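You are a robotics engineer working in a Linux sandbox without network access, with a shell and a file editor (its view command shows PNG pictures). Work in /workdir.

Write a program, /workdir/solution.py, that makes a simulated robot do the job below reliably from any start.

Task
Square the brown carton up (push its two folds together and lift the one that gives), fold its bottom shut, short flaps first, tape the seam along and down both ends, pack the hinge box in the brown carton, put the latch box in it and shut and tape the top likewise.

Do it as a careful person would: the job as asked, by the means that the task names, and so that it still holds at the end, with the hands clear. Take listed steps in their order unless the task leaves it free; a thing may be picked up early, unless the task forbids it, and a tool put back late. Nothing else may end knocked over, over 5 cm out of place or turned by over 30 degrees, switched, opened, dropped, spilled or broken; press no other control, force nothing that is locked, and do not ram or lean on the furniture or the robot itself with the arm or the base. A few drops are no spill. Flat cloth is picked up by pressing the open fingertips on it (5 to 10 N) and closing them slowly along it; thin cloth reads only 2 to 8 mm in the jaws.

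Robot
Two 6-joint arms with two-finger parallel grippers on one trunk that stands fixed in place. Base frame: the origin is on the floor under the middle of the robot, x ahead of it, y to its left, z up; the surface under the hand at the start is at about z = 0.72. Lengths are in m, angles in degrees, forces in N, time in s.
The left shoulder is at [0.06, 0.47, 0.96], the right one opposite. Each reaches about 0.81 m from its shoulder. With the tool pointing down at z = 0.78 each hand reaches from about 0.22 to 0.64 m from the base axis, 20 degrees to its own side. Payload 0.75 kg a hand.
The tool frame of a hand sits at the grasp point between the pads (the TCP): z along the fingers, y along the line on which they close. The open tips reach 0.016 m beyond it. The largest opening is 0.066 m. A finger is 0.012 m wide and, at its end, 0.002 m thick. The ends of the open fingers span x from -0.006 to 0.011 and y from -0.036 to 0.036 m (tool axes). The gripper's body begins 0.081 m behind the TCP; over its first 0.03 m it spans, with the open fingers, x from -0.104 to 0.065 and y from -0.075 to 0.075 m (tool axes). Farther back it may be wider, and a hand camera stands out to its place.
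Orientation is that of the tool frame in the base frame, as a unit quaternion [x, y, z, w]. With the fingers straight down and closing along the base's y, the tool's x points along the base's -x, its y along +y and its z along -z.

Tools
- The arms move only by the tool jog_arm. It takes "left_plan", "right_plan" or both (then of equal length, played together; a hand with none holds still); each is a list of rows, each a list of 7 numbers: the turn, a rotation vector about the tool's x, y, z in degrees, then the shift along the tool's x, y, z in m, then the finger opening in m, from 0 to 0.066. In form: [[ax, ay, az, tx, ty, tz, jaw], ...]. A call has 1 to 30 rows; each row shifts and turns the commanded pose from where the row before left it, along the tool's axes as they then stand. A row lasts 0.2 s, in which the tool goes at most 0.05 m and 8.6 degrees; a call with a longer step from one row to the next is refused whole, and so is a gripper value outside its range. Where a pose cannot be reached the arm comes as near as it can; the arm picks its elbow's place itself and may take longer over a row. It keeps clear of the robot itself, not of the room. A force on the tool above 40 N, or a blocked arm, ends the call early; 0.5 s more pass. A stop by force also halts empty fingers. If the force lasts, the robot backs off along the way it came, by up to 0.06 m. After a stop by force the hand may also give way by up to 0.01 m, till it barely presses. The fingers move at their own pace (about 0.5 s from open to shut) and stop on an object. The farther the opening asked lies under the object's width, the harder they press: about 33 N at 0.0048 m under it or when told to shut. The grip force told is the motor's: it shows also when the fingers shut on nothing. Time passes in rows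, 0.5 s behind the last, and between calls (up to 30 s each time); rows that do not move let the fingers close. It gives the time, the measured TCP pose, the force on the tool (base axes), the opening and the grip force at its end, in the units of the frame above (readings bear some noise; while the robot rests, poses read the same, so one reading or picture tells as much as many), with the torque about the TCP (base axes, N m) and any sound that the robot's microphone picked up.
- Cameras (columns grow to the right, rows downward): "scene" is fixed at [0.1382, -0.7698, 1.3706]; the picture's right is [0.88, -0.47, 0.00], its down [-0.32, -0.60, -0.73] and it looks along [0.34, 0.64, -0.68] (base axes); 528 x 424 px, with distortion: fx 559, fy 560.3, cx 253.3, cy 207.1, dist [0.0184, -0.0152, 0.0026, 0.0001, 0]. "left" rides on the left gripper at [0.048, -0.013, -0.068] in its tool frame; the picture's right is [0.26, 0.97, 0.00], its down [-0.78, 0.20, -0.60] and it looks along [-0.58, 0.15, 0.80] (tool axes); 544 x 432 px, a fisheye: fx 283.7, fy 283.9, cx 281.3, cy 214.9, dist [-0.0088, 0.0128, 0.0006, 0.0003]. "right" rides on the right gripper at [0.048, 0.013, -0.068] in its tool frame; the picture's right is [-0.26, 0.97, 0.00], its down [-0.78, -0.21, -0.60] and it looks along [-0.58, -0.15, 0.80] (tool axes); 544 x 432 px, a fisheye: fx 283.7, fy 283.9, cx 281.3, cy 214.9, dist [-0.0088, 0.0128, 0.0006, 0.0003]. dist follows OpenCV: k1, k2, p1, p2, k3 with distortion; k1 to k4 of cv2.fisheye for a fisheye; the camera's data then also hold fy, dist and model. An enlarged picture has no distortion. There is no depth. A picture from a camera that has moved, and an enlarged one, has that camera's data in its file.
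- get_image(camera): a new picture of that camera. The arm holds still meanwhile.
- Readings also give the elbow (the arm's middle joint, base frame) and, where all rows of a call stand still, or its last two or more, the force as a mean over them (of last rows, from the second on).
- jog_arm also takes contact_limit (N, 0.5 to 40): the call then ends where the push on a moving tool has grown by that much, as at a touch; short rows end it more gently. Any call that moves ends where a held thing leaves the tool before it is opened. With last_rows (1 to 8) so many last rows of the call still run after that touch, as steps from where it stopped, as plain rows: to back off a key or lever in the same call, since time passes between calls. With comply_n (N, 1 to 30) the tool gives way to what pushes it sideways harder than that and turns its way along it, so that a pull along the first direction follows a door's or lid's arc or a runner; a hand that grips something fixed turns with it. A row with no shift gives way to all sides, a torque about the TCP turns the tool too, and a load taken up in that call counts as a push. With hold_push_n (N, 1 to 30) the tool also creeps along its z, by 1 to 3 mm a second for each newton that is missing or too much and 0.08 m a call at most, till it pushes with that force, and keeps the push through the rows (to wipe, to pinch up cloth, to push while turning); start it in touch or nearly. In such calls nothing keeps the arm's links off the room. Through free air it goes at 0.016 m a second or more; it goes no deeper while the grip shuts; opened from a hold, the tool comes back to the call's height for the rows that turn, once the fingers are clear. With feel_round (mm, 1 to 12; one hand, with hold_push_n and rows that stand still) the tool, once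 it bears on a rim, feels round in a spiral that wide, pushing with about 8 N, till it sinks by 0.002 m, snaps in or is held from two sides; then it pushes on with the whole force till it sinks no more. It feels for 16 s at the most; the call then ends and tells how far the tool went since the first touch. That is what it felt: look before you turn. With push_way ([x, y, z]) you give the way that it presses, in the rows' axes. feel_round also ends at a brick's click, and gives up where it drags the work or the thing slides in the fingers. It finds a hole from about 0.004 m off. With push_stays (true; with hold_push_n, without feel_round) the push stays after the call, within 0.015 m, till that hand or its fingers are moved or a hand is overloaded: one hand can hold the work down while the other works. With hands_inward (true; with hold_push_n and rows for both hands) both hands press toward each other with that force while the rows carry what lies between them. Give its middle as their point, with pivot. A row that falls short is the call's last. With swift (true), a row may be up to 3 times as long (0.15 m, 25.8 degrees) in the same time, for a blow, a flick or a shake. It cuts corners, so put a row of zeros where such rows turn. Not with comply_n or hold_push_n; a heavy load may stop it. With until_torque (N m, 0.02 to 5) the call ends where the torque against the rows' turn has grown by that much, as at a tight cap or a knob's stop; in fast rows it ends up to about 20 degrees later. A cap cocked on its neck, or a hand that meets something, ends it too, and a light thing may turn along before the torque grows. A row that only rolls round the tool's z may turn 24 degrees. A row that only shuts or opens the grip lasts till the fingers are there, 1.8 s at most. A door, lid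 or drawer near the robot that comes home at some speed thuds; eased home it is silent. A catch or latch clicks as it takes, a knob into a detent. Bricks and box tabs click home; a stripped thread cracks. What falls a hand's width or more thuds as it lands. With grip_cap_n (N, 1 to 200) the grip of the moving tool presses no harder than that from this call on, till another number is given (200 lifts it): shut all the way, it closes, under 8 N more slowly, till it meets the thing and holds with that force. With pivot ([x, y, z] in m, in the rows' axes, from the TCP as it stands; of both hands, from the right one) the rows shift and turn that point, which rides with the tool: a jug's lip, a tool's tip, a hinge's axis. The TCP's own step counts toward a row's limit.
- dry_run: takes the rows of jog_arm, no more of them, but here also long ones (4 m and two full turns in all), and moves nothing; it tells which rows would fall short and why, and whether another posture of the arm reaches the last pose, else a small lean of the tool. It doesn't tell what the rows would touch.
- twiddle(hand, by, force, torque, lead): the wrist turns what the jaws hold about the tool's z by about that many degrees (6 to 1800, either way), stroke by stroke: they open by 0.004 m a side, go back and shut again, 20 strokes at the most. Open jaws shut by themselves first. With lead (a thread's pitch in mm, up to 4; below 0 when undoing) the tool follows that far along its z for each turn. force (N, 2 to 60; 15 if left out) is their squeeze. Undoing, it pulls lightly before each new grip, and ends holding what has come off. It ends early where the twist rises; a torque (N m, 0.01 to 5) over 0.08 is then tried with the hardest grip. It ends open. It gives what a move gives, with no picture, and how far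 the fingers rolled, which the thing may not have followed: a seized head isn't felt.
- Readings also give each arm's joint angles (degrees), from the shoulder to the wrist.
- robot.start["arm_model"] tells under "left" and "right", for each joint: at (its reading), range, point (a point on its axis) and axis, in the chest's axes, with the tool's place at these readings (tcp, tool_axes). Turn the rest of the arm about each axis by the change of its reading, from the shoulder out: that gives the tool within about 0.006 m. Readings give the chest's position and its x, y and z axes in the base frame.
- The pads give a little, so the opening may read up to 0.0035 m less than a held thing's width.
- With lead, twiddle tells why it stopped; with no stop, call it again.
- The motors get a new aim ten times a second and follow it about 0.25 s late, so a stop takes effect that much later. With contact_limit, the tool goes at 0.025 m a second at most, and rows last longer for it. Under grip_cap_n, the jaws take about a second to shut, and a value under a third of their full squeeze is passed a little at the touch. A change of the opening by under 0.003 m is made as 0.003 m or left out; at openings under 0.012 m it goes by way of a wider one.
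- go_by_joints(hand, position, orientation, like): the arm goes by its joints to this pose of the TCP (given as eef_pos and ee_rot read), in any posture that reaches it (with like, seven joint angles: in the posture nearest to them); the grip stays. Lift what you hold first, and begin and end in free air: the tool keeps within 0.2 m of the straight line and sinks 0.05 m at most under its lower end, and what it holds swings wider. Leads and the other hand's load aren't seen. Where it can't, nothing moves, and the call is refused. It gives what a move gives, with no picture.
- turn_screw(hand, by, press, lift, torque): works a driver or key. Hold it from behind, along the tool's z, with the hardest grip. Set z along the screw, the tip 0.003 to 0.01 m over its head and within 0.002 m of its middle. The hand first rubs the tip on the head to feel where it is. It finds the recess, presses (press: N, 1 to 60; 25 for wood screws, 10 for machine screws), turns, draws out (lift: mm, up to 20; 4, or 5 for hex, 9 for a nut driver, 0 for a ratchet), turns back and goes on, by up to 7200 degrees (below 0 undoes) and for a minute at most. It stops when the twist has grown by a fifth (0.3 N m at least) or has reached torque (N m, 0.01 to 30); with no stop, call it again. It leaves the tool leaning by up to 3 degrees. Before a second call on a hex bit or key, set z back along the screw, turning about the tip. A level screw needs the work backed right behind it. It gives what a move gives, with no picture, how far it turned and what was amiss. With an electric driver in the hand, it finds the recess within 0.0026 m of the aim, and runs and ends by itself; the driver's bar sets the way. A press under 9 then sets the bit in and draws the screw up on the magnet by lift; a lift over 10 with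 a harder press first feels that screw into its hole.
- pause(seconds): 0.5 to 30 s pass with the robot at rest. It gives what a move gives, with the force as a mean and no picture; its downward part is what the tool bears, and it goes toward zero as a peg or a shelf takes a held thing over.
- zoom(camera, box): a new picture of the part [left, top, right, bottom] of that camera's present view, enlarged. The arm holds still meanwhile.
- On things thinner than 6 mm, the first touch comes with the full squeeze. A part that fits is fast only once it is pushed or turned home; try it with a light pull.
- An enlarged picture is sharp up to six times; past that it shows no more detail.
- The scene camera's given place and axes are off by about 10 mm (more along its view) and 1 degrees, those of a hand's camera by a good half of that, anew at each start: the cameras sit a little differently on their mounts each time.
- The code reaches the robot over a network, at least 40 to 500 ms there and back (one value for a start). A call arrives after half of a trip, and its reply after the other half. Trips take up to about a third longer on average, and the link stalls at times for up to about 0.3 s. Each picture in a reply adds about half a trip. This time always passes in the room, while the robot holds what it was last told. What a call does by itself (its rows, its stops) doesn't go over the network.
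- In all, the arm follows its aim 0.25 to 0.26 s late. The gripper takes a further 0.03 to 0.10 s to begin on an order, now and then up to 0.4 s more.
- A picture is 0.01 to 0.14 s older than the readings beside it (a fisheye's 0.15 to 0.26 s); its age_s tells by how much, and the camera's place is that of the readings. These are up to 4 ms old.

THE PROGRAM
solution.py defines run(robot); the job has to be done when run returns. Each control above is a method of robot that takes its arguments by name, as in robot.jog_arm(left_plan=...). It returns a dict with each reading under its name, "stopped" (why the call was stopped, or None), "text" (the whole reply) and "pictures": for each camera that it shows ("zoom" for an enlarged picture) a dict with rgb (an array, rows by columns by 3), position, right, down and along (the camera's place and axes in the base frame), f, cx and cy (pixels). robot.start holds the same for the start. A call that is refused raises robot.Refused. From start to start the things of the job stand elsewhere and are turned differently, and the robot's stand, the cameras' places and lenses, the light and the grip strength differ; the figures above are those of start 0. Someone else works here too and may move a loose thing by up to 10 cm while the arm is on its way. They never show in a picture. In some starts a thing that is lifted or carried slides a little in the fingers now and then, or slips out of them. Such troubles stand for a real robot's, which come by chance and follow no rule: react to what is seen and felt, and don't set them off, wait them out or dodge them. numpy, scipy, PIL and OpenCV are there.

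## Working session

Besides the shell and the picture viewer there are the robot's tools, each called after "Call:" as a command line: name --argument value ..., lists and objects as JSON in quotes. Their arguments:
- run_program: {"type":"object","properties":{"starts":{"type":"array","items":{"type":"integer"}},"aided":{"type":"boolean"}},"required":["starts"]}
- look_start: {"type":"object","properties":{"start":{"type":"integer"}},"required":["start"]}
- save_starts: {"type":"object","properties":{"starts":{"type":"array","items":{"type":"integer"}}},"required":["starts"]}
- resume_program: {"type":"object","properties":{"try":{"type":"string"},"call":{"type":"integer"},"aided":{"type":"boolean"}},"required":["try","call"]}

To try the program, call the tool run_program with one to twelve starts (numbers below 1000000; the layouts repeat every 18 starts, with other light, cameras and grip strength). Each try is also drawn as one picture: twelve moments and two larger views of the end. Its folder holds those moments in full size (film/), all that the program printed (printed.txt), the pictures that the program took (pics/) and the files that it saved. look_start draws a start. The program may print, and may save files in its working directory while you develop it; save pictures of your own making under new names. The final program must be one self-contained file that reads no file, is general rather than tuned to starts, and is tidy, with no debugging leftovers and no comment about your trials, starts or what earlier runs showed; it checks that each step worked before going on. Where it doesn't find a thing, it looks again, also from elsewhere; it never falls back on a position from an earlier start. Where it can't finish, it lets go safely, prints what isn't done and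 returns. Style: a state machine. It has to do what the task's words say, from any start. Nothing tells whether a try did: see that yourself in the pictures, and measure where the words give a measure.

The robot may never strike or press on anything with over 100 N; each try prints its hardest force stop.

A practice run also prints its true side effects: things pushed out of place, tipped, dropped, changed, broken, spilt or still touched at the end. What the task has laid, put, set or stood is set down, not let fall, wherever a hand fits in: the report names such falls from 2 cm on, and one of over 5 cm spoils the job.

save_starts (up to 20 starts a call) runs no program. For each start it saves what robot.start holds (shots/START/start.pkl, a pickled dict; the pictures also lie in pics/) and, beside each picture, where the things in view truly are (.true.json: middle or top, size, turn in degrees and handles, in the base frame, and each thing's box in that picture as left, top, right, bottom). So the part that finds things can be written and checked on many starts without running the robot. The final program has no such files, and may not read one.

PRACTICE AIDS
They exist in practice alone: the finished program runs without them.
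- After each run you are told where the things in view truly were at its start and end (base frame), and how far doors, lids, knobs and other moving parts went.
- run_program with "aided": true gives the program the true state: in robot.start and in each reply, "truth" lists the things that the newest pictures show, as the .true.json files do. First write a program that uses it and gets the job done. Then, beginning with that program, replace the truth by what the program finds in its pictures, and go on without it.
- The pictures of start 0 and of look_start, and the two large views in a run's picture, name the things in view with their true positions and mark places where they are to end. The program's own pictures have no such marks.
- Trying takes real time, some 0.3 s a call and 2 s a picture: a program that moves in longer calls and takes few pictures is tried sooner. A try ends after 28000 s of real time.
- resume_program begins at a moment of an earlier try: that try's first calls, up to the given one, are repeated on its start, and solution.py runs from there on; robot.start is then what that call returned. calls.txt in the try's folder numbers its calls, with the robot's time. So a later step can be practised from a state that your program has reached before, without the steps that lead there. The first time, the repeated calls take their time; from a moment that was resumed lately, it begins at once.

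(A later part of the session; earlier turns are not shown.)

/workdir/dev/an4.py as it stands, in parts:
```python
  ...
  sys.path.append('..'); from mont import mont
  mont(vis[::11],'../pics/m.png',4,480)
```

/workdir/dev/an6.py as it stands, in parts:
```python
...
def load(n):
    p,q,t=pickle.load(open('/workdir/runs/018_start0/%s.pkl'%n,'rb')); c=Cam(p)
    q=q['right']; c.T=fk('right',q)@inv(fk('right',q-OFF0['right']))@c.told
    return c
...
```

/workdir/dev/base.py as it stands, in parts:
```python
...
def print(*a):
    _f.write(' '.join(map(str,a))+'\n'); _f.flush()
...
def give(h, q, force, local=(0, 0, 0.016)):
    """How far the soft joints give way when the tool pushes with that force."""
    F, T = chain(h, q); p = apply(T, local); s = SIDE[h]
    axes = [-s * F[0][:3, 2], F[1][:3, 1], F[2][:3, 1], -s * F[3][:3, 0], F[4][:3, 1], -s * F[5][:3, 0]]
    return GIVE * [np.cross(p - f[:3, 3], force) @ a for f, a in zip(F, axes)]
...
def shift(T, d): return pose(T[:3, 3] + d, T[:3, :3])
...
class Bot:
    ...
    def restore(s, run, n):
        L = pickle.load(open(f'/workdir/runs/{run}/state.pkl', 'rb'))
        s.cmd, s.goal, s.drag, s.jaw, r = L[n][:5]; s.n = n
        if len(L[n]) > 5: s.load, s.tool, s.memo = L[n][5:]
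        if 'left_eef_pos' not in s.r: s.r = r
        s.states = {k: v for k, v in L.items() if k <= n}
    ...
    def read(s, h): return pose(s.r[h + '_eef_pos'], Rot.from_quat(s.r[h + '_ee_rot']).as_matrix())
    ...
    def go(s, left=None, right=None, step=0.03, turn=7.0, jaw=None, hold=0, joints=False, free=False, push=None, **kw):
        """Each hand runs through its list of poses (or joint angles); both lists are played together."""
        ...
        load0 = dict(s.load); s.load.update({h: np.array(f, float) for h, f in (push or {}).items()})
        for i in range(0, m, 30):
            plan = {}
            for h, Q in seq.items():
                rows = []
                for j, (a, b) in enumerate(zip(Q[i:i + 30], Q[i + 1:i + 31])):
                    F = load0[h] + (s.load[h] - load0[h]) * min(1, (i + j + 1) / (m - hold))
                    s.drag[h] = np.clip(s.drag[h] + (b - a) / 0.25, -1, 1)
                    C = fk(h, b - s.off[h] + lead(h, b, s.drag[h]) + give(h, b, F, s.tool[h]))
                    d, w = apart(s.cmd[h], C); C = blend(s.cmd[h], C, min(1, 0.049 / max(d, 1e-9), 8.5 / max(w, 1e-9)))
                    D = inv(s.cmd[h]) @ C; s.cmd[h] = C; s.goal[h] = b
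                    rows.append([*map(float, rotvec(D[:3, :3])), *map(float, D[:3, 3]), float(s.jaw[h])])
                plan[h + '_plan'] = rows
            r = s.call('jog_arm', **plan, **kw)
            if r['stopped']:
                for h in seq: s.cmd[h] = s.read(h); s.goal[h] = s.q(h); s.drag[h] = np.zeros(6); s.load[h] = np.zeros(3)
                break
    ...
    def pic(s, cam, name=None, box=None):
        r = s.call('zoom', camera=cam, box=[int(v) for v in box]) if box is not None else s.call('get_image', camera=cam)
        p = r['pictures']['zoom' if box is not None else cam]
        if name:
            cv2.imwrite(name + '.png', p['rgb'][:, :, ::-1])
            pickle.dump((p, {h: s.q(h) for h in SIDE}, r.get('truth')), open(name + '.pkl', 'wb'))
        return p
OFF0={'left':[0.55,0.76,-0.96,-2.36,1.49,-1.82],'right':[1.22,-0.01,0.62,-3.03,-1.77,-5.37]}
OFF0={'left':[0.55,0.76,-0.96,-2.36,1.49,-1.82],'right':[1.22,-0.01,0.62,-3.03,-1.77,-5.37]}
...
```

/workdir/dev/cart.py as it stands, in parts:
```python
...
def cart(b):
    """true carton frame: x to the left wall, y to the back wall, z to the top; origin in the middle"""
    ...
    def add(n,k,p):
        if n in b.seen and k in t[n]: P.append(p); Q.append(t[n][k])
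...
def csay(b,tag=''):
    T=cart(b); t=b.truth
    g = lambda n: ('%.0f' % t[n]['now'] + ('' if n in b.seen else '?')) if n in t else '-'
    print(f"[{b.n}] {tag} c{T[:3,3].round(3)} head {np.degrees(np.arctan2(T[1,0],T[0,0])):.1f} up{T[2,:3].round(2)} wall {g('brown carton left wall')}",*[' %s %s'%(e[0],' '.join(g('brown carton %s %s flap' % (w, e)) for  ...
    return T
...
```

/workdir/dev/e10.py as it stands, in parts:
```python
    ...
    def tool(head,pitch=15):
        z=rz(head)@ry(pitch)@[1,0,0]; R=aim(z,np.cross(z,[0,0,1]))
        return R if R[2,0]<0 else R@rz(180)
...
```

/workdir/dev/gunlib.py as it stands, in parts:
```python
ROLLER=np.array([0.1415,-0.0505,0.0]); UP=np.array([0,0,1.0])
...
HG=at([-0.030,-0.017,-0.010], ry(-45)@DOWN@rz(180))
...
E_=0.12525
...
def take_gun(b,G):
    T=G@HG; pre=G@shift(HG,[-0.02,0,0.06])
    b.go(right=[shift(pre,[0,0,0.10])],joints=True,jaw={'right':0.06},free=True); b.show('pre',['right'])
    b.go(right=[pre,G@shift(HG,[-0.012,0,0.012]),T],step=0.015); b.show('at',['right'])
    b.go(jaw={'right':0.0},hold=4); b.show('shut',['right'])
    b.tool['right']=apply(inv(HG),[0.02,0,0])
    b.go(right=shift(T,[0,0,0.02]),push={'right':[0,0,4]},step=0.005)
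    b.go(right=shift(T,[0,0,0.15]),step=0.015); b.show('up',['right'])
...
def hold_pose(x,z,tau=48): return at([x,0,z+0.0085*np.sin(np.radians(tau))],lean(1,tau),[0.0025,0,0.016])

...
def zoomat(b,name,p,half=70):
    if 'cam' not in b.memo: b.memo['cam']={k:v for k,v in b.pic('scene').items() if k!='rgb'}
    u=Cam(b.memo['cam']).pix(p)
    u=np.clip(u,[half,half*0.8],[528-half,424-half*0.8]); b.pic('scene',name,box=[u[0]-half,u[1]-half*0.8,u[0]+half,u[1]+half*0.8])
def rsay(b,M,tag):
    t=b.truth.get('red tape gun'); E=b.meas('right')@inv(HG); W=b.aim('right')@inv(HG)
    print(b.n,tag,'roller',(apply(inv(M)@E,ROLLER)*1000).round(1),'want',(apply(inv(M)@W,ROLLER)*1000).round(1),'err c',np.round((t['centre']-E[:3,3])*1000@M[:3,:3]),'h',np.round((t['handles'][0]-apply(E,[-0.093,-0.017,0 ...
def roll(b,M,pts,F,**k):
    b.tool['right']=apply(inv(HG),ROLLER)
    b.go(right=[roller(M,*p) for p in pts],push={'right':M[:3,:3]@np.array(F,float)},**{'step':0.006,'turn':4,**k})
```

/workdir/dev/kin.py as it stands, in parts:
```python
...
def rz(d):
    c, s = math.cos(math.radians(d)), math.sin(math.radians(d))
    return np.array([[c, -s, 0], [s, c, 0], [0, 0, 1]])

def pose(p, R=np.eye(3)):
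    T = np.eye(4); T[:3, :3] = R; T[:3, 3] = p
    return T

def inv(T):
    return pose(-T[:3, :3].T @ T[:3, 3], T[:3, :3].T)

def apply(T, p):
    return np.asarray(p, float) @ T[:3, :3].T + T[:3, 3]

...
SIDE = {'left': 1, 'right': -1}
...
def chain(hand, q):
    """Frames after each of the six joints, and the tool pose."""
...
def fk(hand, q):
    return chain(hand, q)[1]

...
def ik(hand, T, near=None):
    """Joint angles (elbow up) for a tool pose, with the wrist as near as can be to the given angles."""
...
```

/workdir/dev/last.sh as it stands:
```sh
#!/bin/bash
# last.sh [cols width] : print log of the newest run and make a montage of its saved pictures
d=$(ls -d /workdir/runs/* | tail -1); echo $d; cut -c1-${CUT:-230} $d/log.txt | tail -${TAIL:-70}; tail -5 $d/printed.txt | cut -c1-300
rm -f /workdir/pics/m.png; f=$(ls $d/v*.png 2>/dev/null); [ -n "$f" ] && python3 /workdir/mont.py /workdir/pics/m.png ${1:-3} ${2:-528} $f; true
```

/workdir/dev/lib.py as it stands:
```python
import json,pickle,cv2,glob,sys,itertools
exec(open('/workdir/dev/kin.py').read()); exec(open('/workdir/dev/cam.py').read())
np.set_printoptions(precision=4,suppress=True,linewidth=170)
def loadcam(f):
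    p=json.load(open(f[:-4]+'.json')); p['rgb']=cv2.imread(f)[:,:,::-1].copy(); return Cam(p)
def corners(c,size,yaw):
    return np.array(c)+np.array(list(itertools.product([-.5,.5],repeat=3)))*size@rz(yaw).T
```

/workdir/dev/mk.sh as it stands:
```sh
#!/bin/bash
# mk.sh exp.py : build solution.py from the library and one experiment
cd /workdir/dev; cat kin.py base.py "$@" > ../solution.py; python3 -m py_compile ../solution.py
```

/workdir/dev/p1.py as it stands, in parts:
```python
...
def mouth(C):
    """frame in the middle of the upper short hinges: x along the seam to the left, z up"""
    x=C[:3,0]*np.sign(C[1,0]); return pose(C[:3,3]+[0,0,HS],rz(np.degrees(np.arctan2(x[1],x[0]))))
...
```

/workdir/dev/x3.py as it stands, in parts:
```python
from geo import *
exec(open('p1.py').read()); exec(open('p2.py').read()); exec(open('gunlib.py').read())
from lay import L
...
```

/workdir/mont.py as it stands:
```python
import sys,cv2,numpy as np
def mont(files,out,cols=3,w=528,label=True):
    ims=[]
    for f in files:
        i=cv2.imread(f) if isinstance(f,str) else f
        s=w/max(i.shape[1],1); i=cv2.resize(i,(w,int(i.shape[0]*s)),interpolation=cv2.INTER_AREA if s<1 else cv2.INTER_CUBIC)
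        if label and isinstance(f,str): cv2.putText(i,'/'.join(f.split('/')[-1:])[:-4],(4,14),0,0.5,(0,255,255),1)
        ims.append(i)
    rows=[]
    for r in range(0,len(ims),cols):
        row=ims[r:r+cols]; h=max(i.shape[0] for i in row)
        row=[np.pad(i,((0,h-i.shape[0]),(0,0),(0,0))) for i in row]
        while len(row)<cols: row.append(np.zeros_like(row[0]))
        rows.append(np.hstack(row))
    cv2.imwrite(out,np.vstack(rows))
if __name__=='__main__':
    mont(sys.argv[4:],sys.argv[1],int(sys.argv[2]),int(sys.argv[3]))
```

View /workdir/pics/m.png

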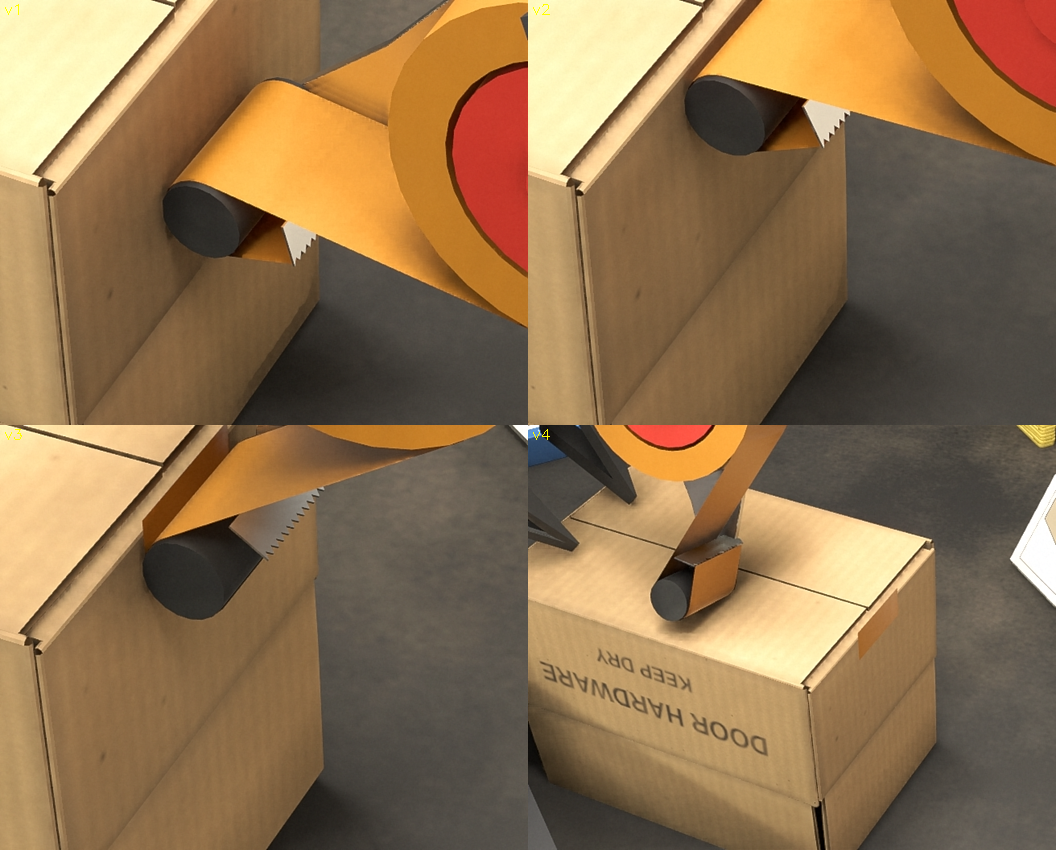

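```bash
cd /workdir/dev; python3 - <<'E'
s=open('base.py').read()
s=s.replace("give(h, b, F, s.tool[h]))","give(h, b, F, s.tool[h]) + give(h, b, *s.memo.get('carry' + h, ([0, 0, 0], [0, 0, 0]))))")
open('base.py','w').write(s)
s=open('gunlib.py').read()
s=s.replace("""    b.tool['right']=apply(inv(HG),[0.02,0,0])
    b.go(right=shift(T,[0,0,0.02]),push={'right':[0,0,4]},step=0.005)""","""    b.memo['carryright']=([0,0,4.5],apply(inv(HG),[0.02,0,0]))
    b.go(right=shift(T,[0,0,0.02]),step=0.005)""")
s=s.replace("""'red tape gun' in b.seen); csay(b,'   ')""","""'c',(apply(inv(M),cart(b)[:3,3])*1000).round(),[l[:80] for l in b.r['text'].split('\\n') if l.startswith(('heard','stopped','right hand'))] or '')""")
open('gunlib.py','w').write(s)
E
cat > x1.py <<'E'
def run(robot):
    b=Bot(robot,OFF0); b.restore('043_start0',101); b.pic('scene'); M=mouth(csay(b,'start'))
    b.load['right']=np.zeros(3); b.memo['carryright']=([0,0,4.5],apply(inv(HG),[0.02,0,0]))
    i=0
    for p,F in [((-E_-0.004,-0.035,-35),[0,0,0]),((-E_+0.002,-0.035,-35),[3,0,0]),((-E_+0.002,-0.025,-35),[3,0,1]),((-E_+0.002,-0.01,-33),[3,0,2]),((-E_+0.002,0.003,-30),[3,0,2]),((-0.121,0.013,-25),[2,0,1]),((-0.11,0.018,-18),[2,0,-1]),((-0.09,0.017,-10),[2,0,-2]),((-0.06,0.017,0),[2,0,-3]),((-0.02,0.017,10),[2,0,-3])]:
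        roll(b,M,[p],F); rsay(b,M,p); i+=1
        if i>1: zoomat(b,'v%02d'%i,apply(M,[p[0]-0.01,0,p[1]-0.015]),44 if i<9 else 70)
E
./mk.sh cam.py cart.py p1.py p2.py gunlib.py x1.py
```

```text
(no output)
```

Call:
resume_program --try "043_start0" --call 101 --aided true

```text
start 0: the program ran to its end; ended at 255 s after 21 calls; force stops 0; side effects: pk carton back bottom is still touched; pk carton front bottom is still touched; pk gun is still touched; picture: runs/045_start0/film.png
truly, at the start (base frame, m): brown carton middle [0.32, -0.135, 0.722], turned -90.0 degrees; hinge box middle [0.394, 0.201, 0.734], turned -170.0 degrees; brown carton inside top [0.28, -0.135, 0.798], turned -90.0 degrees; latch box middle [0.444, 0.1, 0.737], turned 175.0 degrees; brown carton left wall middle [0.32, -0.1, 0.728], turned to 2.0 degrees (shut 90.0, open 0.0); brown carton left top flap middle [0.4, -0.1, 0.728], turned to 0.0 degrees (shut 90.0, open 0.0); brown carton left bottom flap middle [0.24, -0.1, 0.728], turned to 0.0 degrees (shut 90.0, open 0.0); brown carton front top flap middle [0.404, -0.135, 0.722], turned to 0.0 degrees (shut 90.0, open 0.0); brown carton front bottom flap middle [0.236, -0.135, 0.722], turned to 0.0 degrees (shut 90.0, open 0.0); brown carton back wall middle [0.32, -0.285, 0.731], turned to 178.0 degrees (shut 90.0, open 0.0); brown carton back top flap middle [0.404, -0.285, 0.731], turned to 0.0 degrees (shut 90.0, open 0.0); brown carton back bottom flap middle [0.236, -0.285, 0.731], turned to 0.0 degrees (shut 90.0, open 0.0); brown carton right wall middle [0.32, -0.32, 0.724], turned to 2.0 degrees (shut 90.0, open 0.0); brown carton right top flap middle [0.4, -0.32, 0.724], turned to -0.0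 degrees (shut 90.0, open 0.0); brown carton right bottom flap middle [0.24, -0.32, 0.724], turned to -0.0 degrees (shut 90.0, open 0.0); leaflet middle [0.699, -0.21, 0.853], turned -90.0 degrees
truly, at the end (base frame, m): brown carton middle [0.266, -0.162, 0.841], turned -54.0 degrees; hinge box middle [0.33, 0.357, 0.734], turned -180.0 degrees; brown carton inside top [0.329, -0.117, 0.881], turned -54.0 degrees; latch box middle [0.468, 0.355, 0.737], turned -180.0 degrees; brown carton left bottom flap middle [0.285, -0.057, 0.883], turned to 90.1 degrees (shut 90.0, open 0.0); brown carton left wall middle [0.263, -0.026, 0.841], turned to 90.2 degrees (shut 90.0, open 0.0); red tape gun middle [0.358, -0.148, 1.049], turned -43.0 degrees; brown carton back bottom flap middle [0.359, -0.094, 0.887], turned to 90.3 degrees (shut 90.0, open 0.0); brown carton front bottom flap middle [0.297, -0.14, 0.887], turned to 90.3 degrees (shut 90.0, open 0.0); brown carton back wall middle [0.39, -0.071, 0.841], turned to 89.8 degrees (shut 90.0, open 0.0); brown carton left top flap middle [0.263, -0.026, 0.761], turned to 0.0 degrees (shut 90.0, open 0.0); brown carton right bottom flap middle [0.372, -0.176, 0.883], turned to 90.1 degrees (shut 90.0, open 0.0); brown carton front top flap middle [0.267, -0.162, 0.758], turned to 1.1 degrees (shut 90.0, open 0.0); brown carton right wall middle [0.394, -0.207, 0.841], turned to 90.2 degrees (shut 90.0, open 0.0); brown carton right top flap middle [0.394, -0.207, 0.761], turned to -0.0 degrees (shut 90.0, open 0.0)
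truly, parts that move: brown carton left wall turns from 90 (shut) to 0 (open) degrees: 2 at the start, 2 to 90.2 on the way, 90.2 at the end; brown carton left top flap turns from 90 (shut) to 0 (open) degrees: 0 at the start, 0 to 0 on the way, 0 at the end; brown carton left bottom flap turns from 90 (shut) to 0 (open) degrees: 0 at the start, 0 to 90.1 on the way, 90.1 at the end; brown carton front top flap turns from 90 (shut) to 0 (open) degrees: 0 at the start, 0 to 1.1 on the way, 1.1 at the end; brown carton front bottom flap turns from 90 (shut) to 0 (open) degrees: 0 at the start, 0 to 90.3 on the way, 90.3 at the end; brown carton back wall turns from 90 (shut) to 0 (open) degrees: 178 at the start, 89.8 to 178 on the way, 89.8 at the end; brown carton back top flap turns from 90 (shut) to 0 (open) degrees: 0 at the start, 0 to 0 on the way, 0 at the end; brown carton back bottom flap turns from 90 (shut) to 0 (open) degrees: 0 at the start, 0 to 90.3 on the way, 90.3 at the end
```

```bash
cd /workdir; dev/last.sh 3 380
```

```text
/workdir/runs/045_start0
[102] start c[ 0.328 -0.117  0.841] head 126.0 up[-0.  0. -1.] wall 90  b 90 90 90 90  t 0 -0 1 - FL [-2.  2. 21.] FR [ 0. -0. -0.]  ['taken']
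103 (-0.12925, -0.035, -35) roller [-132.2    1.8  -38. ] want [-129.3   -0.   -35. ] err c [ 2. -3.  2.] h [ 3. -0.  2.] gap 0.0217 F [-8.7 -9.7 -7.1] c [  0.   0. -42.] 
104 (-0.12325, -0.035, -35) roller [-127.1    1.8  -39. ] want [-123.3   -0.   -35. ] err c [ 2. -3.  1.] h [ 2. -0.  3.] gap 0.0217 F [-11.7  -9.8  -6.4] c [  0.   0. -42.] 
107 (-0.12325, -0.025, -35) roller [-126.8    2.9  -28.6] want [-123.3   -0.   -25. ] err c [ 2. -3.  1.] h [2. 0. 2.] gap 0.0217 F [ -2.9  -1.8 -12.1] c [  0.   0. -42.] 
109 (-0.12325, -0.01, -33) roller [-126.9    2.   -11.8] want [-123.2    0.   -10. ] err c [ 2. -3.  1.] h [ 3. -1.  3.] gap 0.0217 F [ -4.7  -0.8 -11.6] c [  0.   0. -42.] 
111 (-0.12325, 0.003, -30) roller [-126.2    0.2    3.9] want [-123.2    0.     3. ] err c [ 2. -3.  2.] h [3. 0. 2.] gap 0.0217 F [-4.5 -2.6 -9.7] c [  0.   0. -42.] 
113 (-0.121, 0.013, -25) roller [-121.6    0.7   12.4] want [-121.    0.   13.] err c [ 2. -2.  1.] h [ 3. -0.  3.] gap 0.0217 F [ -3.5  -1.3 -10.5] c [  0.   0. -42.] 
115 (-0.11, 0.018, -18) roller [-111.2    1.8   16.5] want [-110.    0.   18.] err c [ 2. -3.  2.] h [ 3. -1.  2.] gap 0.0217 F [ -7.5 -10.5   0.9] c [  0.   0. -42.] 
117 (-0.09, 0.017, -10) roller [-89.7   1.   16.6] want [-90.   0.  17.] err c [ 3. -3.  1.] h [ 3. -1.  2.] gap 0.0217 F [-4.2 -8.6  1.5] c [  0.   0. -42.] ['heard: rip']
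119 (-0.06, 0.017, 0) roller [-59.9   2.5  17.2] want [-60.   0.  17.] err c [ 2. -4. -0.] h [ 4. -1.  1.] gap 0.0217 F [-1.1  8.5 -8.6] c [  0.   0. -42.] ['heard: rip']
121 (-0.02, 0.017, 10) roller [-23.3  -3.   17.3] want [-20.   0.  17.] err c [ 3. -3. -0.] h [ 4. -1.  1.] gap 0.0217 F [-5.7  7.6 -2.4] c [  0.   0. -42.] ['heard: rip, rip']
```

View /workdir/pics/m.png

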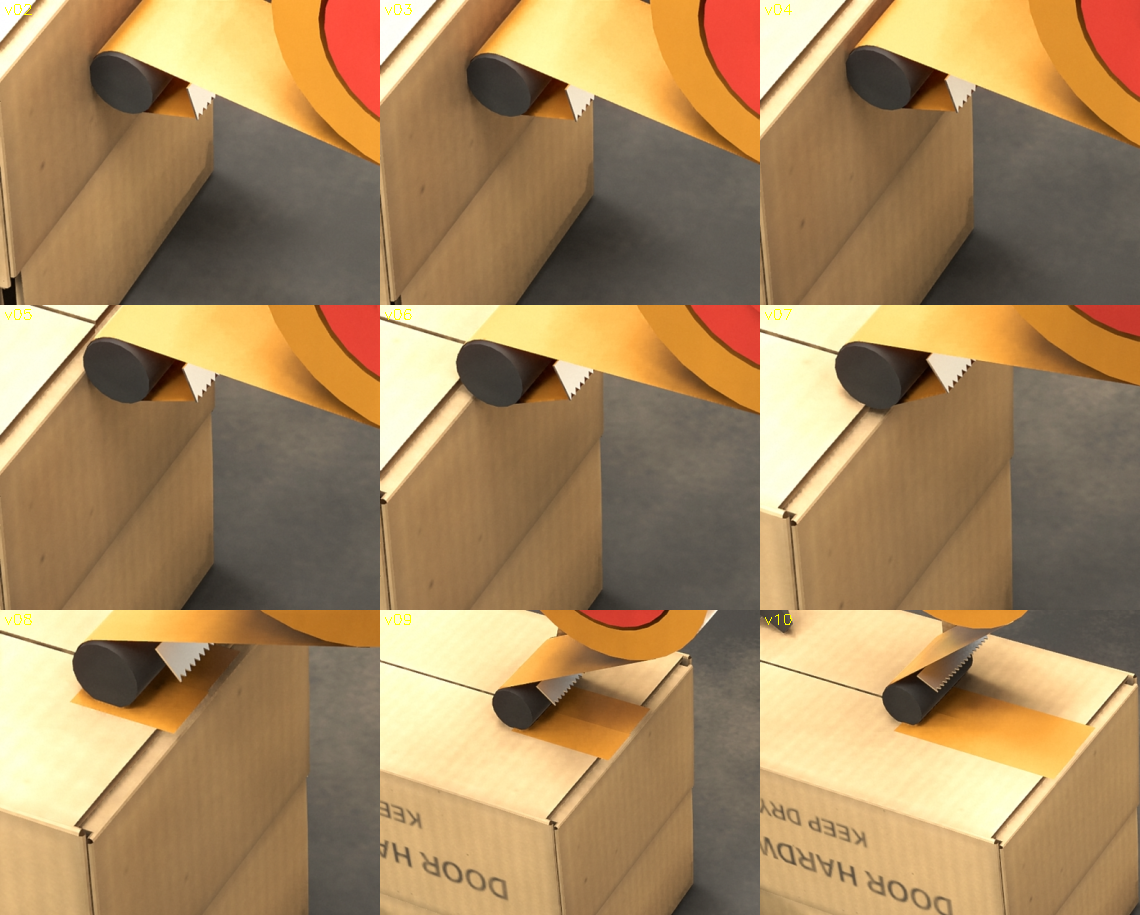

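```bash
cd /workdir/dev; cat > x1.py <<'E'
def run(robot):
    b=Bot(robot,OFF0); b.restore('043_start0',101); b.pic('scene'); M=mouth(csay(b,'start'))
    b.load['right']=np.zeros(3); b.memo['carryright']=([0,0,4.5],apply(inv(HG),[0.02,0,0]))
    i=0
    for p,F,pic in [((-E_+0.002,-0.035,-35),[3,0,0],0),((-E_+0.002,-0.035,-35),[6,0,0],1),((-E_+0.002,-0.035,-35),[9,0,0],1),((-E_+0.002,-0.01,-33),[8,0,2],1),((-E_+0.002,0.003,-30),[6,0,2],0),((-0.121,0.013,-25),[4,0,0],1),((-0.11,0.018,-18),[2,0,-1],0),((-0.09,0.017,-10),[2,0,-2],1),((0.04,0.017,18),[2,0,-3],1)]:
        roll(b,M,[p],F); rsay(b,M,p); i+=1
        if pic: zoomat(b,'v%02d'%i,apply(M,[min(p[0]-0.01,-0.04),0,p[1]-0.015]),44 if i<9 else 100)
    b.go(left=M@hold_pose(0.085,0.012),push={'left':[0,0,0]},step=0.003); csay(b,'eased')
    b.go(left=M@hold_pose(0.10,0.05),step=0.01); csay(b,'off')
E
./mk.sh cam.py cart.py p1.py p2.py gunlib.py x1.py
```

```text
(no output)
```

Call:
resume_program --try "043_start0" --call 101 --aided true

```text
start 0: the program ran to its end; ended at 259 s after 20 calls; force stops 0; side effects: pk gun is still touched; picture: runs/046_start0/film.png
truly, at the start (base frame, m): brown carton middle [0.32, -0.135, 0.722], turned -90.0 degrees; hinge box middle [0.394, 0.201, 0.734], turned -170.0 degrees; brown carton inside top [0.28, -0.135, 0.798], turned -90.0 degrees; latch box middle [0.444, 0.1, 0.737], turned 175.0 degrees; brown carton left wall middle [0.32, -0.1, 0.728], turned to 2.0 degrees (shut 90.0, open 0.0); brown carton left top flap middle [0.4, -0.1, 0.728], turned to 0.0 degrees (shut 90.0, open 0.0); brown carton left bottom flap middle [0.24, -0.1, 0.728], turned to 0.0 degrees (shut 90.0, open 0.0); brown carton front top flap middle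 [0.404, -0.135, 0.722], turned to 0.0 degrees (shut 90.0, open 0.0); brown carton front bottom flap middle [0.236, -0.135, 0.722], turned to 0.0 degrees (shut 90.0, open 0.0); brown carton back wall middle [0.32, -0.285, 0.731], turned to 178.0 degrees (shut 90.0, open 0.0); brown carton back top flap middle [0.404, -0.285, 0.731], turned to 0.0 degrees (shut 90.0, open 0.0); brown carton back bottom flap middle [0.236, -0.285, 0.731], turned to 0.0 degrees (shut 90.0, open 0.0); brown carton right wall middle [0.32, -0.32, 0.724], turned to 2.0 degrees (shut 90.0, open 0.0); brown carton right top flap middle [0.4, -0.32, 0.724], turned to -0.0 degrees (shut 90.0, open 0.0); brown carton right bottom flap middle [0.24, -0.32, 0.724], turned to -0.0 degrees (shut 90.0, open 0.0); leaflet middle [0.699, -0.21, 0.853], turned -90.0 degrees
truly, at the end (base frame, m): brown carton middle [0.266, -0.162, 0.841], turned -54.0 degrees; hinge box middle [0.33, 0.357, 0.734], turned -180.0 degrees; brown carton inside top [0.328, -0.117, 0.881], turned -54.0 degrees; latch box middle [0.468, 0.355, 0.737], turned -180.0 degrees; red tape gun middle [0.311, -0.083, 1.051], turned -48.0 degrees; brown carton left bottom flap middle [0.285, -0.057, 0.883], turned to 90.5 degrees (shut 90.0, open 0.0); brown carton left wall middle [0.263, -0.026, 0.841], turned to 90.2 degrees (shut 90.0, open 0.0); brown carton back bottom flap middle [0.359, -0.094, 0.887], turned to 90.3 degrees (shut 90.0, open 0.0); brown carton front bottom flap middle [0.297, -0.14, 0.887], turned to 90.4 degrees (shut 90.0, open 0.0); brown carton back wall middle [0.39, -0.071, 0.841], turned to 89.8 degrees (shut 90.0, open 0.0); brown carton left top flap middle [0.263, -0.026, 0.762], turned to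 0.0 degrees (shut 90.0, open 0.0); brown carton right bottom flap middle [0.372, -0.176, 0.883], turned to 90.4 degrees (shut 90.0, open 0.0); brown carton front top flap middle [0.267, -0.162, 0.758], turned to 1.1 degrees (shut 90.0, open 0.0); brown carton right wall middle [0.394, -0.207, 0.841], turned to 90.2 degrees (shut 90.0, open 0.0); brown carton right top flap middle [0.394, -0.207, 0.762], turned to -0.0 degrees (shut 90.0, open 0.0)
truly, parts that move: brown carton left wall turns from 90 (shut) to 0 (open) degrees: 2 at the start, 2 to 90.2 on the way, 90.2 at the end; brown carton left top flap turns from 90 (shut) to 0 (open) degrees: 0 at the start, 0 to 0 on the way, 0 at the end; brown carton left bottom flap turns from 90 (shut) to 0 (open) degrees: 0 at the start, 0 to 90.5 on the way, 90.5 at the end; brown carton front top flap turns from 90 (shut) to 0 (open) degrees: 0 at the start, 0 to 1.1 on the way, 1.1 at the end; brown carton front bottom flap turns from 90 (shut) to 0 (open) degrees: 0 at the start, 0 to 90.4 on the way, 90.4 at the end; brown carton back wall turns from 90 (shut) to 0 (open) degrees: 178 at the start, 89.8 to 178 on the way, 89.8 at the end; brown carton back top flap turns from 90 (shut) to 0 (open) degrees: 0 at the start, 0 to 0 on the way, 0 at the end; brown carton back bottom flap turns from 90 (shut) to 0 (open) degrees: 0 at the start, 0 to 90.3 on the way, 90.3 at the end
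```

```bash
cd /workdir; dev/last.sh 3 380
```

```text
/workdir/runs/046_start0
[102] start c[ 0.328 -0.117  0.841] head 126.0 up[-0.  0. -1.] wall 90  b 90 90 90 90  t 0 -0 1 - FL [-2.  2. 21.] FR [ 0. -0. -0.]  ['taken']
103 (-0.12325, -0.035, -35) roller [-127.     1.9  -39.4] want [-123.3   -0.   -35. ] err c [ 2. -3.  2.] h [ 2. -0.  2.] gap 0.0217 F [-10.4  -9.2  -6.9] c [  0.   0. -42.] ['heard: rip']
104 (-0.12325, -0.035, -35) roller [-126.8    1.7  -39.3] want [-123.3   -0.   -35. ] err c [ 1. -3.  1.] h [2. 0. 3.] gap 0.0217 F [-7.  -6.6 -8.2] c [  0.   0. -42.] 
107 (-0.12325, -0.035, -35) roller [-126.3    2.9  -40.2] want [-123.3   -0.   -35. ] err c [ 2. -4.  2.] h [3. 0. 2.] gap 0.0217 F [-12.2  -8.8  -5.8] c [  0.   0. -42.] 
109 (-0.12325, -0.01, -33) roller [-126.     2.6  -14.8] want [-123.2    0.   -10. ] err c [ 3. -3.  1.] h [3. 0. 2.] gap 0.0217 F [ -4.4  -1.6 -12.6] c [  0.   0. -42.] 
111 (-0.12325, 0.003, -30) roller [-126.     2.8    1.8] want [-123.2    0.     3. ] err c [ 2. -3.  2.] h [3. 0. 2.] gap 0.0217 F [ -5.1  -1.  -10.9] c [  0.   0. -42.] 
112 (-0.121, 0.013, -25) roller [-119.     2.7   11. ] want [-121.    0.   13.] err c [ 2. -3.  2.] h [3. 0. 2.] gap 0.0217 F [ -3.3  -2.1 -10.2] c [  0.   0. -42.] 
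114 (-0.11, 0.018, -18) roller [-114.7    2.8   14.8] want [-110.    0.   18.] err c [ 2. -3.  1.] h [ 4. -0.  2.] gap 0.0217 F [ -8.4 -10.2  -0.5] c [  0.   0. -42.] 
115 (-0.09, 0.017, -10) roller [-89.9   0.   16.6] want [-90.   0.  17.] err c [ 3. -3.  1.] h [ 4. -1.  2.] gap 0.0217 F [ -3.1 -10.    2.6] c [  0.   0. -42.] ['heard: snap, rip']
118 (0.04, 0.017, 18) roller [35.2 -3.1 18. ] want [40.  0. 17.] err c [ 3. -4. -1.] h [ 4. -2. -1.] gap 0.0217 F [-7.4  6.4 -1.3] c [  0.   0. -42.] ['heard: rip, rip']
[120] eased c[ 0.328 -0.117  0.841] head 126.0 up[-0. -0. -1.] wall 90  b 90 90 90 90  t 0 -0 1 - FL [ 4. -9. -7.] FR [ -2. -10.   0.]  
[121] off c[ 0.328 -0.117  0.841] head 126.0 up[-0. -0. -1.] wall 90  b 90 90 90 90  t 0 -0 1 - FL [  5. -12.  -4.] FR [-1. -8. -1.]  
```

View /workdir/pics/m.png

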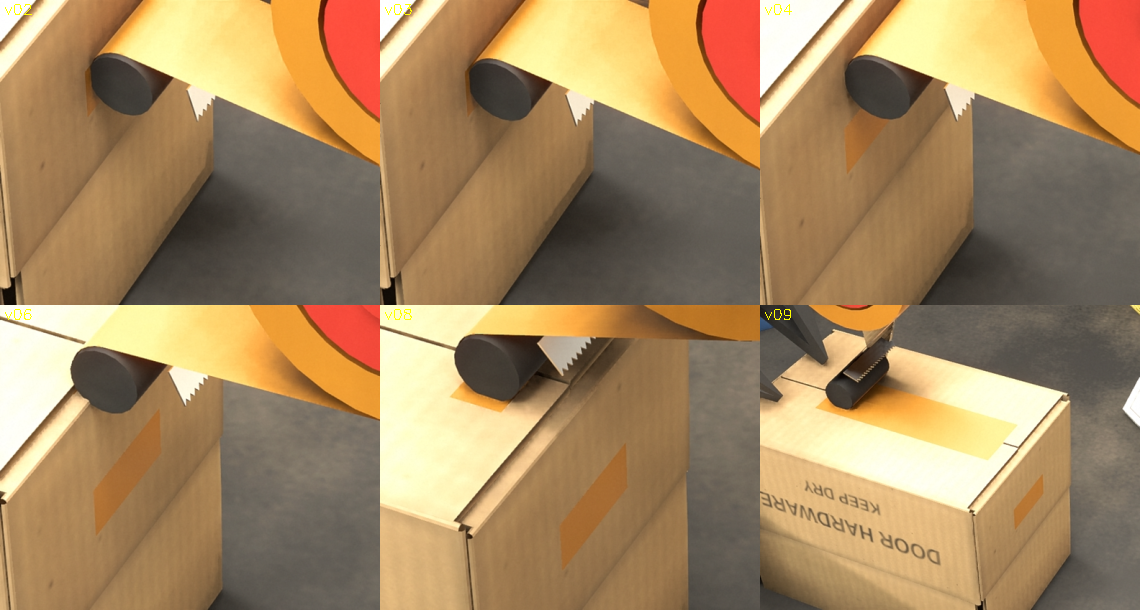

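```bash
cd /workdir/dev; cat > x4.py <<'E'
from geo import *
exec(open('p1.py').read()); exec(open('p2.py').read()); exec(open('gunlib.py').read())
M=pose([0.328,-0.117,0.8835],rz(126)); off=np.array([1.22,-0.01,0.62,-3.03,-1.77,-5.37])
for run,ns in (('046_start0',(101,103,104,107,109,111,112,114,115,118)),('045_start0',(103,104,107,109))):
  L=pickle.load(open(f'../runs/{run}/state.pkl','rb'))
  for n in ns:
    cmd,goal,drag,jaw,r=L[n][:5]; near=np.delete(r['right_joint angles'],2)
    qm=ik('right',pose(r['right_eef_pos'],Rot.from_quat(r['right_ee_rot']).as_matrix()),near); qc=ik('right',cmd['right'],near)
    ro=lambda q: (apply(inv(M)@fk('right',q+off)@inv(HG),ROLLER)*1000).round(1)
    print(n,'cmd',ro(qc),'meas',ro(qm),'dq',(qc-qm).round(2),'drag',drag['right'].round(1),'F',(np.array(r['right_wrist_force'])@M[:3,:3]).round(1),'T',(np.array(r['right_ft_torque'])@M[:3,:3]).round(2))
E
python3 x4.py
```

```text
101 cmd [43.7 -2.7 19.6] meas [-158.8    1.8  -47.1] dq [  80.74   -8.65  -15.8  -110.33    3.78  111.41] drag [ 1.  1. -1. -1.  1.  1.] F [-1.   0.3  0.5] T [ 0.1  -0.02  0.27]
103 cmd [-118.9   -4.1  -20.1] meas [-126.9    1.2  -39.6] dq [ 0.57 -2.29  0.14  1.06  0.6   0.71] drag [ 1. -1.  1.  1. -1.  1.] F [-10.4  -9.2  -6.9] T [0.11 0.25 0.21]
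104 cmd [-114.9   -2.8  -20.3] meas [-126.7    1.   -39.5] dq [ 0.81 -2.14  0.2   1.    0.86  1.03] drag [ 1. -1.  1.  1. -1.  1.] F [-7.  -6.6 -8.2] T [-0.05  0.62 -0.38]
107 cmd [-110.9   -1.4  -20.5] meas [-126.2    2.2  -40.3] dq [ 1.03 -2.05  0.27  1.14  0.97  1.51] drag [ 1. -1.  1.  1. -1.  1.] F [-12.2  -8.8  -5.8] T [ 0.07  0.71 -0.04]
109 cmd [-113.8   -4.1   10.9] meas [-125.9    1.9  -15. ] dq [ 0.76 -2.62 -0.3   1.19  0.94  1.58] drag [ 1.  -1.  -1.  -1.   0.5  1. ] F [ -4.4  -1.6 -12.6] T [-0.14  0.73 -0.28]
111 cmd [-117.8   -6.4   24. ] meas [-125.9    2.1    1.6] dq [ 0.76 -2.45 -0.21  1.24 -0.13  1.04] drag [ 1. -1. -1. -1. -1.  1.] F [ -5.1  -1.  -10.9] T [-0.02  0.15  0.2 ]
112 cmd [-117.9   -6.2   31.7] meas [-118.9    2.    10.9] dq [ 0.37 -2.51 -0.38  0.58 -0.49  0.39] drag [ 1. -1. -1. -1. -1.  1.] F [ -3.2  -2.1 -10.2] T [ 0.05 -0.24  0.21]
114 cmd [-107.3   -2.    30.4] meas [-114.6    2.1   14.7] dq [ 0.55 -1.9   0.03  0.68 -0.19  0.85] drag [ 1. -1.  1. -1. -1.  1.] F [ -8.4 -10.2  -0.5] T [ 0.17 -0.04  0.21]
115 cmd [-87.4  -1.9  28.1] meas [-89.8  -0.7  16.5] dq [ 0.32 -1.74  0.2   0.22 -0.17 -0.26] drag [ 1. -1.  1. -1. -1.  1.] F [ -3.1 -10.    2.6] T [ 0.35 -0.34  0.18]
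118 cmd [43.7 -2.7 19.6] meas [35.4 -3.7 17.8] dq [ 0.19  0.15 -0.91  1.03  0.27  0.29] drag [ 1.  1. -1. -1.  1.  1.] F [-7.4  6.3 -1.3] T [ 0.01 -0.06  0.21]
103 cmd [-129.    -5.5  -19.8] meas [-132.1    1.1  -38.2] dq [ 0.3  -2.59  0.38  1.11 -0.06  0.33] drag [ 1. -1.  1.  1. -1.  1.] F [-8.7 -9.8 -7.1] T [ 0.1  -0.02  0.28]
104 cmd [-118.9   -4.1  -20.1] meas [-127.     1.1  -39.2] dq [ 0.57 -2.27  0.2   1.11  0.57  0.61] drag [ 1. -1.  1.  1. -1.  1.] F [-11.7  -9.8  -6.4] T [0.13 0.29 0.29]
107 cmd [-120.3   -5.6   -5.5] meas [-126.7    2.2  -28.8] dq [ 0.42 -2.31 -0.46  1.23  0.87  0.62] drag [ 1. -1. -1. -1.  1.  1.] F [ -2.9  -1.8 -12.1] T [-0.08  0.49 -0.28]
109 cmd [-121.6   -7.2   10.7] meas [-126.8    1.3  -11.9] dq [ 0.61 -2.45 -0.51  0.89  0.17  0.98] drag [ 1.  -1.  -1.  -1.  -0.5  1. ] F [ -4.7  -0.8 -11.6] T [0.01 0.15 0.22]
```

```bash
cd /workdir/dev; cat > x4.py <<'E'
from geo import *
import matplotlib; matplotlib.use('Agg')
E
python3 x4.py 2>&1 | tail -1
cat > x4.py <<'E'
from geo import *
D={h:[] for h in SIDE}; seen=set()
for run in ('041_start0','043_start0','044_start0','045_start0','046_start0'):
  L=pickle.load(open(f'../runs/{run}/state.pkl','rb'))
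  for n in sorted(L):
    cmd,goal,drag,jaw,r=L[n][:5]
    for h,s in SIDE.items():
        key=(h,tuple(r[h+'_eef_pos']))
        if key in seen or r['stopped']: continue
        seen.add(key); near=np.delete(r[h+'_joint angles'],2)
        qm=ik(h,pose(r[h+'_eef_pos'],Rot.from_quat(r[h+'_ee_rot']).as_matrix()),near); qc=ik(h,cmd[h],near)
        if qc is None or abs(qc-qm).max()>6: continue
        F,T=chain(h,qm); axes=[-s*F[0][:3,2],F[1][:3,1],F[2][:3,1],-s*F[3][:3,0],F[4][:3,1],-s*F[5][:3,0]]
        tau=[-(np.cross(T[:3,3]-f[:3,3],r[h+'_wrist_force'])+r[h+'_ft_torque'])@a for f,a in zip(F,axes)]
        D[h].append(np.r_[qc-qm,tau,drag[h]])
im=np.full((2*260,6*260,3),255,np.uint8)
for i,h in enumerate(SIDE):
    A=np.array(D[h])
    for j in range(6):
        sx=[12,12,12,40,40,80][j]; o=(j*260+130,i*260+130)
        cv2.line(im,(o[0]-120,o[1]),(o[0]+120,o[1]),(200,200,200)); cv2.line(im,(o[0],o[1]-120),(o[0],o[1]+120),(200,200,200))
        for a in A: cv2.circle(im,(int(o[0]+a[6+j]*sx),int(o[1]-a[j]*40)),2,(255,0,0) if a[12+j]>0 else (0,0,255),-1)
        cv2.putText(im,f'{h} q{j+1} +-{120/sx:.1f}Nm +-3deg',(o[0]-120,o[1]-115),0,0.4,(0,0,0))
        print(h,j+1,np.polyfit(A[:,6+j],A[:,j],1).round(2),np.corrcoef(A[:,6+j],A[:,j])[0,1].round(2))
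cv2.imwrite('../pics/m.png',im)
E
python3 x4.py
```

```text
ModuleNotFoundError: No module named 'matplotlib'
left 1 [ 0.18 -0.04] 0.5
left 2 [ 0.31 -0.63] 0.93
left 3 [0.17 0.05] 0.89
left 4 [ 0.86 -0.02] 0.51
left 5 [0.08 0.29] 0.27
left 6 [ 1.32 -0.06] 0.17
right 1 [0.23 0.02] 0.79
right 2 [ 0.41 -0.52] 0.86
right 3 [ 0.15 -0.16] 0.67
right 4 [0.49 0.13] 0.52
right 5 [0.09 0.11] 0.33
right 6 [2.93 0.16] 0.7
```

View /workdir/pics/m.png

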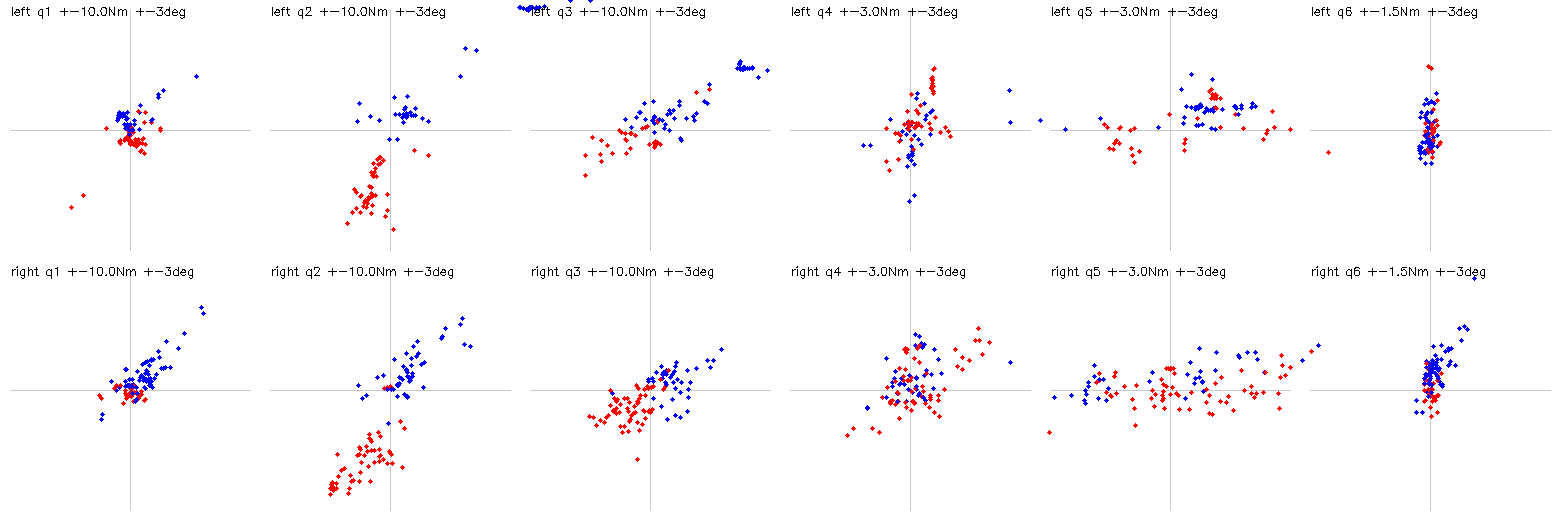

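```bash
cd /workdir/dev; sed -i 's/^GIVE = .*/GIVE = np.array([0.23, 0.42, 0.18, 0.7, 0.3, 3.0])/' base.py
sed -i "s/'F',(b.force('right')@M\[:3,:3\]).round(1),/'T',(np.array(b.r['right_ft_torque'])@M[:3,:3]).round(2),/" gunlib.py
cat > x1.py <<'E'
def run(robot):
    b=Bot(robot,OFF0); b.restore('043_start0',101); b.pic('scene'); M=mouth(csay(b,'start'))
    b.load['right']=np.zeros(3); b.memo['carryright']=([0,0,4.5],apply(inv(HG),[0.02,0,0]))
    roll(b,M,[(-E_-0.006,-0.033,-38)],[0,0,0])
    for f in (1,2,3,4):
        roll(b,M,[(-E_,-0.033,-38)],[f,0,0],step=0.002); rsay(b,M,f)
    roll(b,M,[(-E_,-0.011,-38)],[3,0,0],step=0.004); rsay(b,M,'up')
    for f in (4,5,6,7,8):
        roll(b,M,[(-E_,-0.011,-38)],[f,0,0],step=0.002); rsay(b,M,f)
    zoomat(b,'v1',apply(M,[-0.13,0,-0.02]),44)
    for p,F in [((-E_,0.003,-33),[5,0,2]),((-0.121,0.013,-25),[4,0,-1]),((-0.11,0.017,-18),[3,0,-5]),((-0.098,0.017,-10),[2,0,-6]),((-0.06,0.017,0),[2,0,-6])]:
        roll(b,M,[p],F); rsay(b,M,p)
    zoomat(b,'v2',apply(M,[-0.10,0,-0.01]),60)
E
./mk.sh cam.py cart.py p1.py p2.py gunlib.py x1.py
```

```text
(no output)
```

Call:
resume_program --try "043_start0" --call 101 --aided true

```text
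start 0: the program ran to its end; ended at 257 s after 20 calls; force stops 0; side effects: pk carton back bottom is still touched; pk carton front bottom is still touched; pk gun is still touched; picture: runs/047_start0/film.png
truly, at the start (base frame, m): brown carton middle [0.32, -0.135, 0.722], turned -90.0 degrees; hinge box middle [0.394, 0.201, 0.734], turned -170.0 degrees; brown carton inside top [0.28, -0.135, 0.798], turned -90.0 degrees; latch box middle [0.444, 0.1, 0.737], turned 175.0 degrees; brown carton left wall middle [0.32, -0.1, 0.728], turned to 2.0 degrees (shut 90.0, open 0.0); brown carton left top flap middle [0.4, -0.1, 0.728], turned to 0.0 degrees (shut 90.0, open 0.0); brown carton left bottom flap middle [0.24, -0.1, 0.728], turned to 0.0 degrees (shut 90.0, open 0.0); brown carton front top flap middle [0.404, -0.135, 0.722], turned to 0.0 degrees (shut 90.0, open 0.0); brown carton front bottom flap middle [0.236, -0.135, 0.722], turned to 0.0 degrees (shut 90.0, open 0.0); brown carton back wall middle [0.32, -0.285, 0.731], turned to 178.0 degrees (shut 90.0, open 0.0); brown carton back top flap middle [0.404, -0.285, 0.731], turned to 0.0 degrees (shut 90.0, open 0.0); brown carton back bottom flap middle [0.236, -0.285, 0.731], turned to 0.0 degrees (shut 90.0, open 0.0); brown carton right wall middle [0.32, -0.32, 0.724], turned to 2.0 degrees (shut 90.0, open 0.0); brown carton right top flap middle [0.4, -0.32, 0.724], turned to -0.0 degrees (shut 90.0, open 0.0); brown carton right bottom flap middle [0.24, -0.32, 0.724], turned to -0.0 degrees (shut 90.0, open 0.0); leaflet middle [0.699, -0.21, 0.853], turned -90.0 degrees
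truly, at the end (base frame, m): brown carton middle [0.266, -0.162, 0.841], turned -54.0 degrees; hinge box middle [0.33, 0.357, 0.734], turned -180.0 degrees; brown carton inside top [0.328, -0.117, 0.881], turned -54.0 degrees; latch box middle [0.468, 0.355, 0.737], turned -180.0 degrees; brown carton left bottom flap middle [0.285, -0.057, 0.883], turned to 90.4 degrees (shut 90.0, open 0.0); brown carton left wall middle [0.263, -0.026, 0.841], turned to 90.1 degrees (shut 90.0, open 0.0); red tape gun middle [0.392, -0.203, 1.041], turned 87.0 degrees; brown carton front bottom flap middle [0.297, -0.139, 0.887], turned to 90.4 degrees (shut 90.0, open 0.0); brown carton back bottom flap middle [0.359, -0.093, 0.887], turned to 90.3 degrees (shut 90.0, open 0.0); brown carton back wall middle [0.39, -0.071, 0.841], turned to 89.9 degrees (shut 90.0, open 0.0); brown carton left top flap middle [0.263, -0.026, 0.761], turned to 0.0 degrees (shut 90.0, open 0.0); brown carton right bottom flap middle [0.372, -0.176, 0.883], turned to 90.4 degrees (shut 90.0, open 0.0); brown carton front top flap middle [0.267, -0.161, 0.758], turned to 1.1 degrees (shut 90.0, open 0.0); brown carton back top flap middle [0.39, -0.071, 0.758], turned to 0.9 degrees (shut 90.0, open 0.0); brown carton right wall middle [0.394, -0.207, 0.841], turned to 90.1 degrees (shut 90.0, open 0.0); brown carton right top flap middle [0.394, -0.207, 0.761], turned to -0.0 degrees (shut 90.0, open 0.0)
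truly, parts that move: brown carton left wall turns from 90 (shut) to 0 (open) degrees: 2 at the start, 2 to 90.2 on the way, 90.1 at the end; brown carton left top flap turns from 90 (shut) to 0 (open) degrees: 0 at the start, 0 to 0 on the way, 0 at the end; brown carton left bottom flap turns from 90 (shut) to 0 (open) degrees: 0 at the start, 0 to 90.4 on the way, 90.4 at the end; brown carton front top flap turns from 90 (shut) to 0 (open) degrees: 0 at the start, 0 to 1.1 on the way, 1.1 at the end; brown carton front bottom flap turns from 90 (shut) to 0 (open) degrees: 0 at the start, 0 to 90.4 on the way, 90.4 at the end; brown carton back wall turns from 90 (shut) to 0 (open) degrees: 178 at the start, 89.8 to 178 on the way, 89.9 at the end; brown carton back top flap turns from 90 (shut) to 0 (open) degrees: 0 at the start, 0 to 0.9 on the way, 0.9 at the end; brown carton back bottom flap turns from 90 (shut) to 0 (open) degrees: 0 at the start, 0 to 90.3 on the way, 90.3 at the end
```

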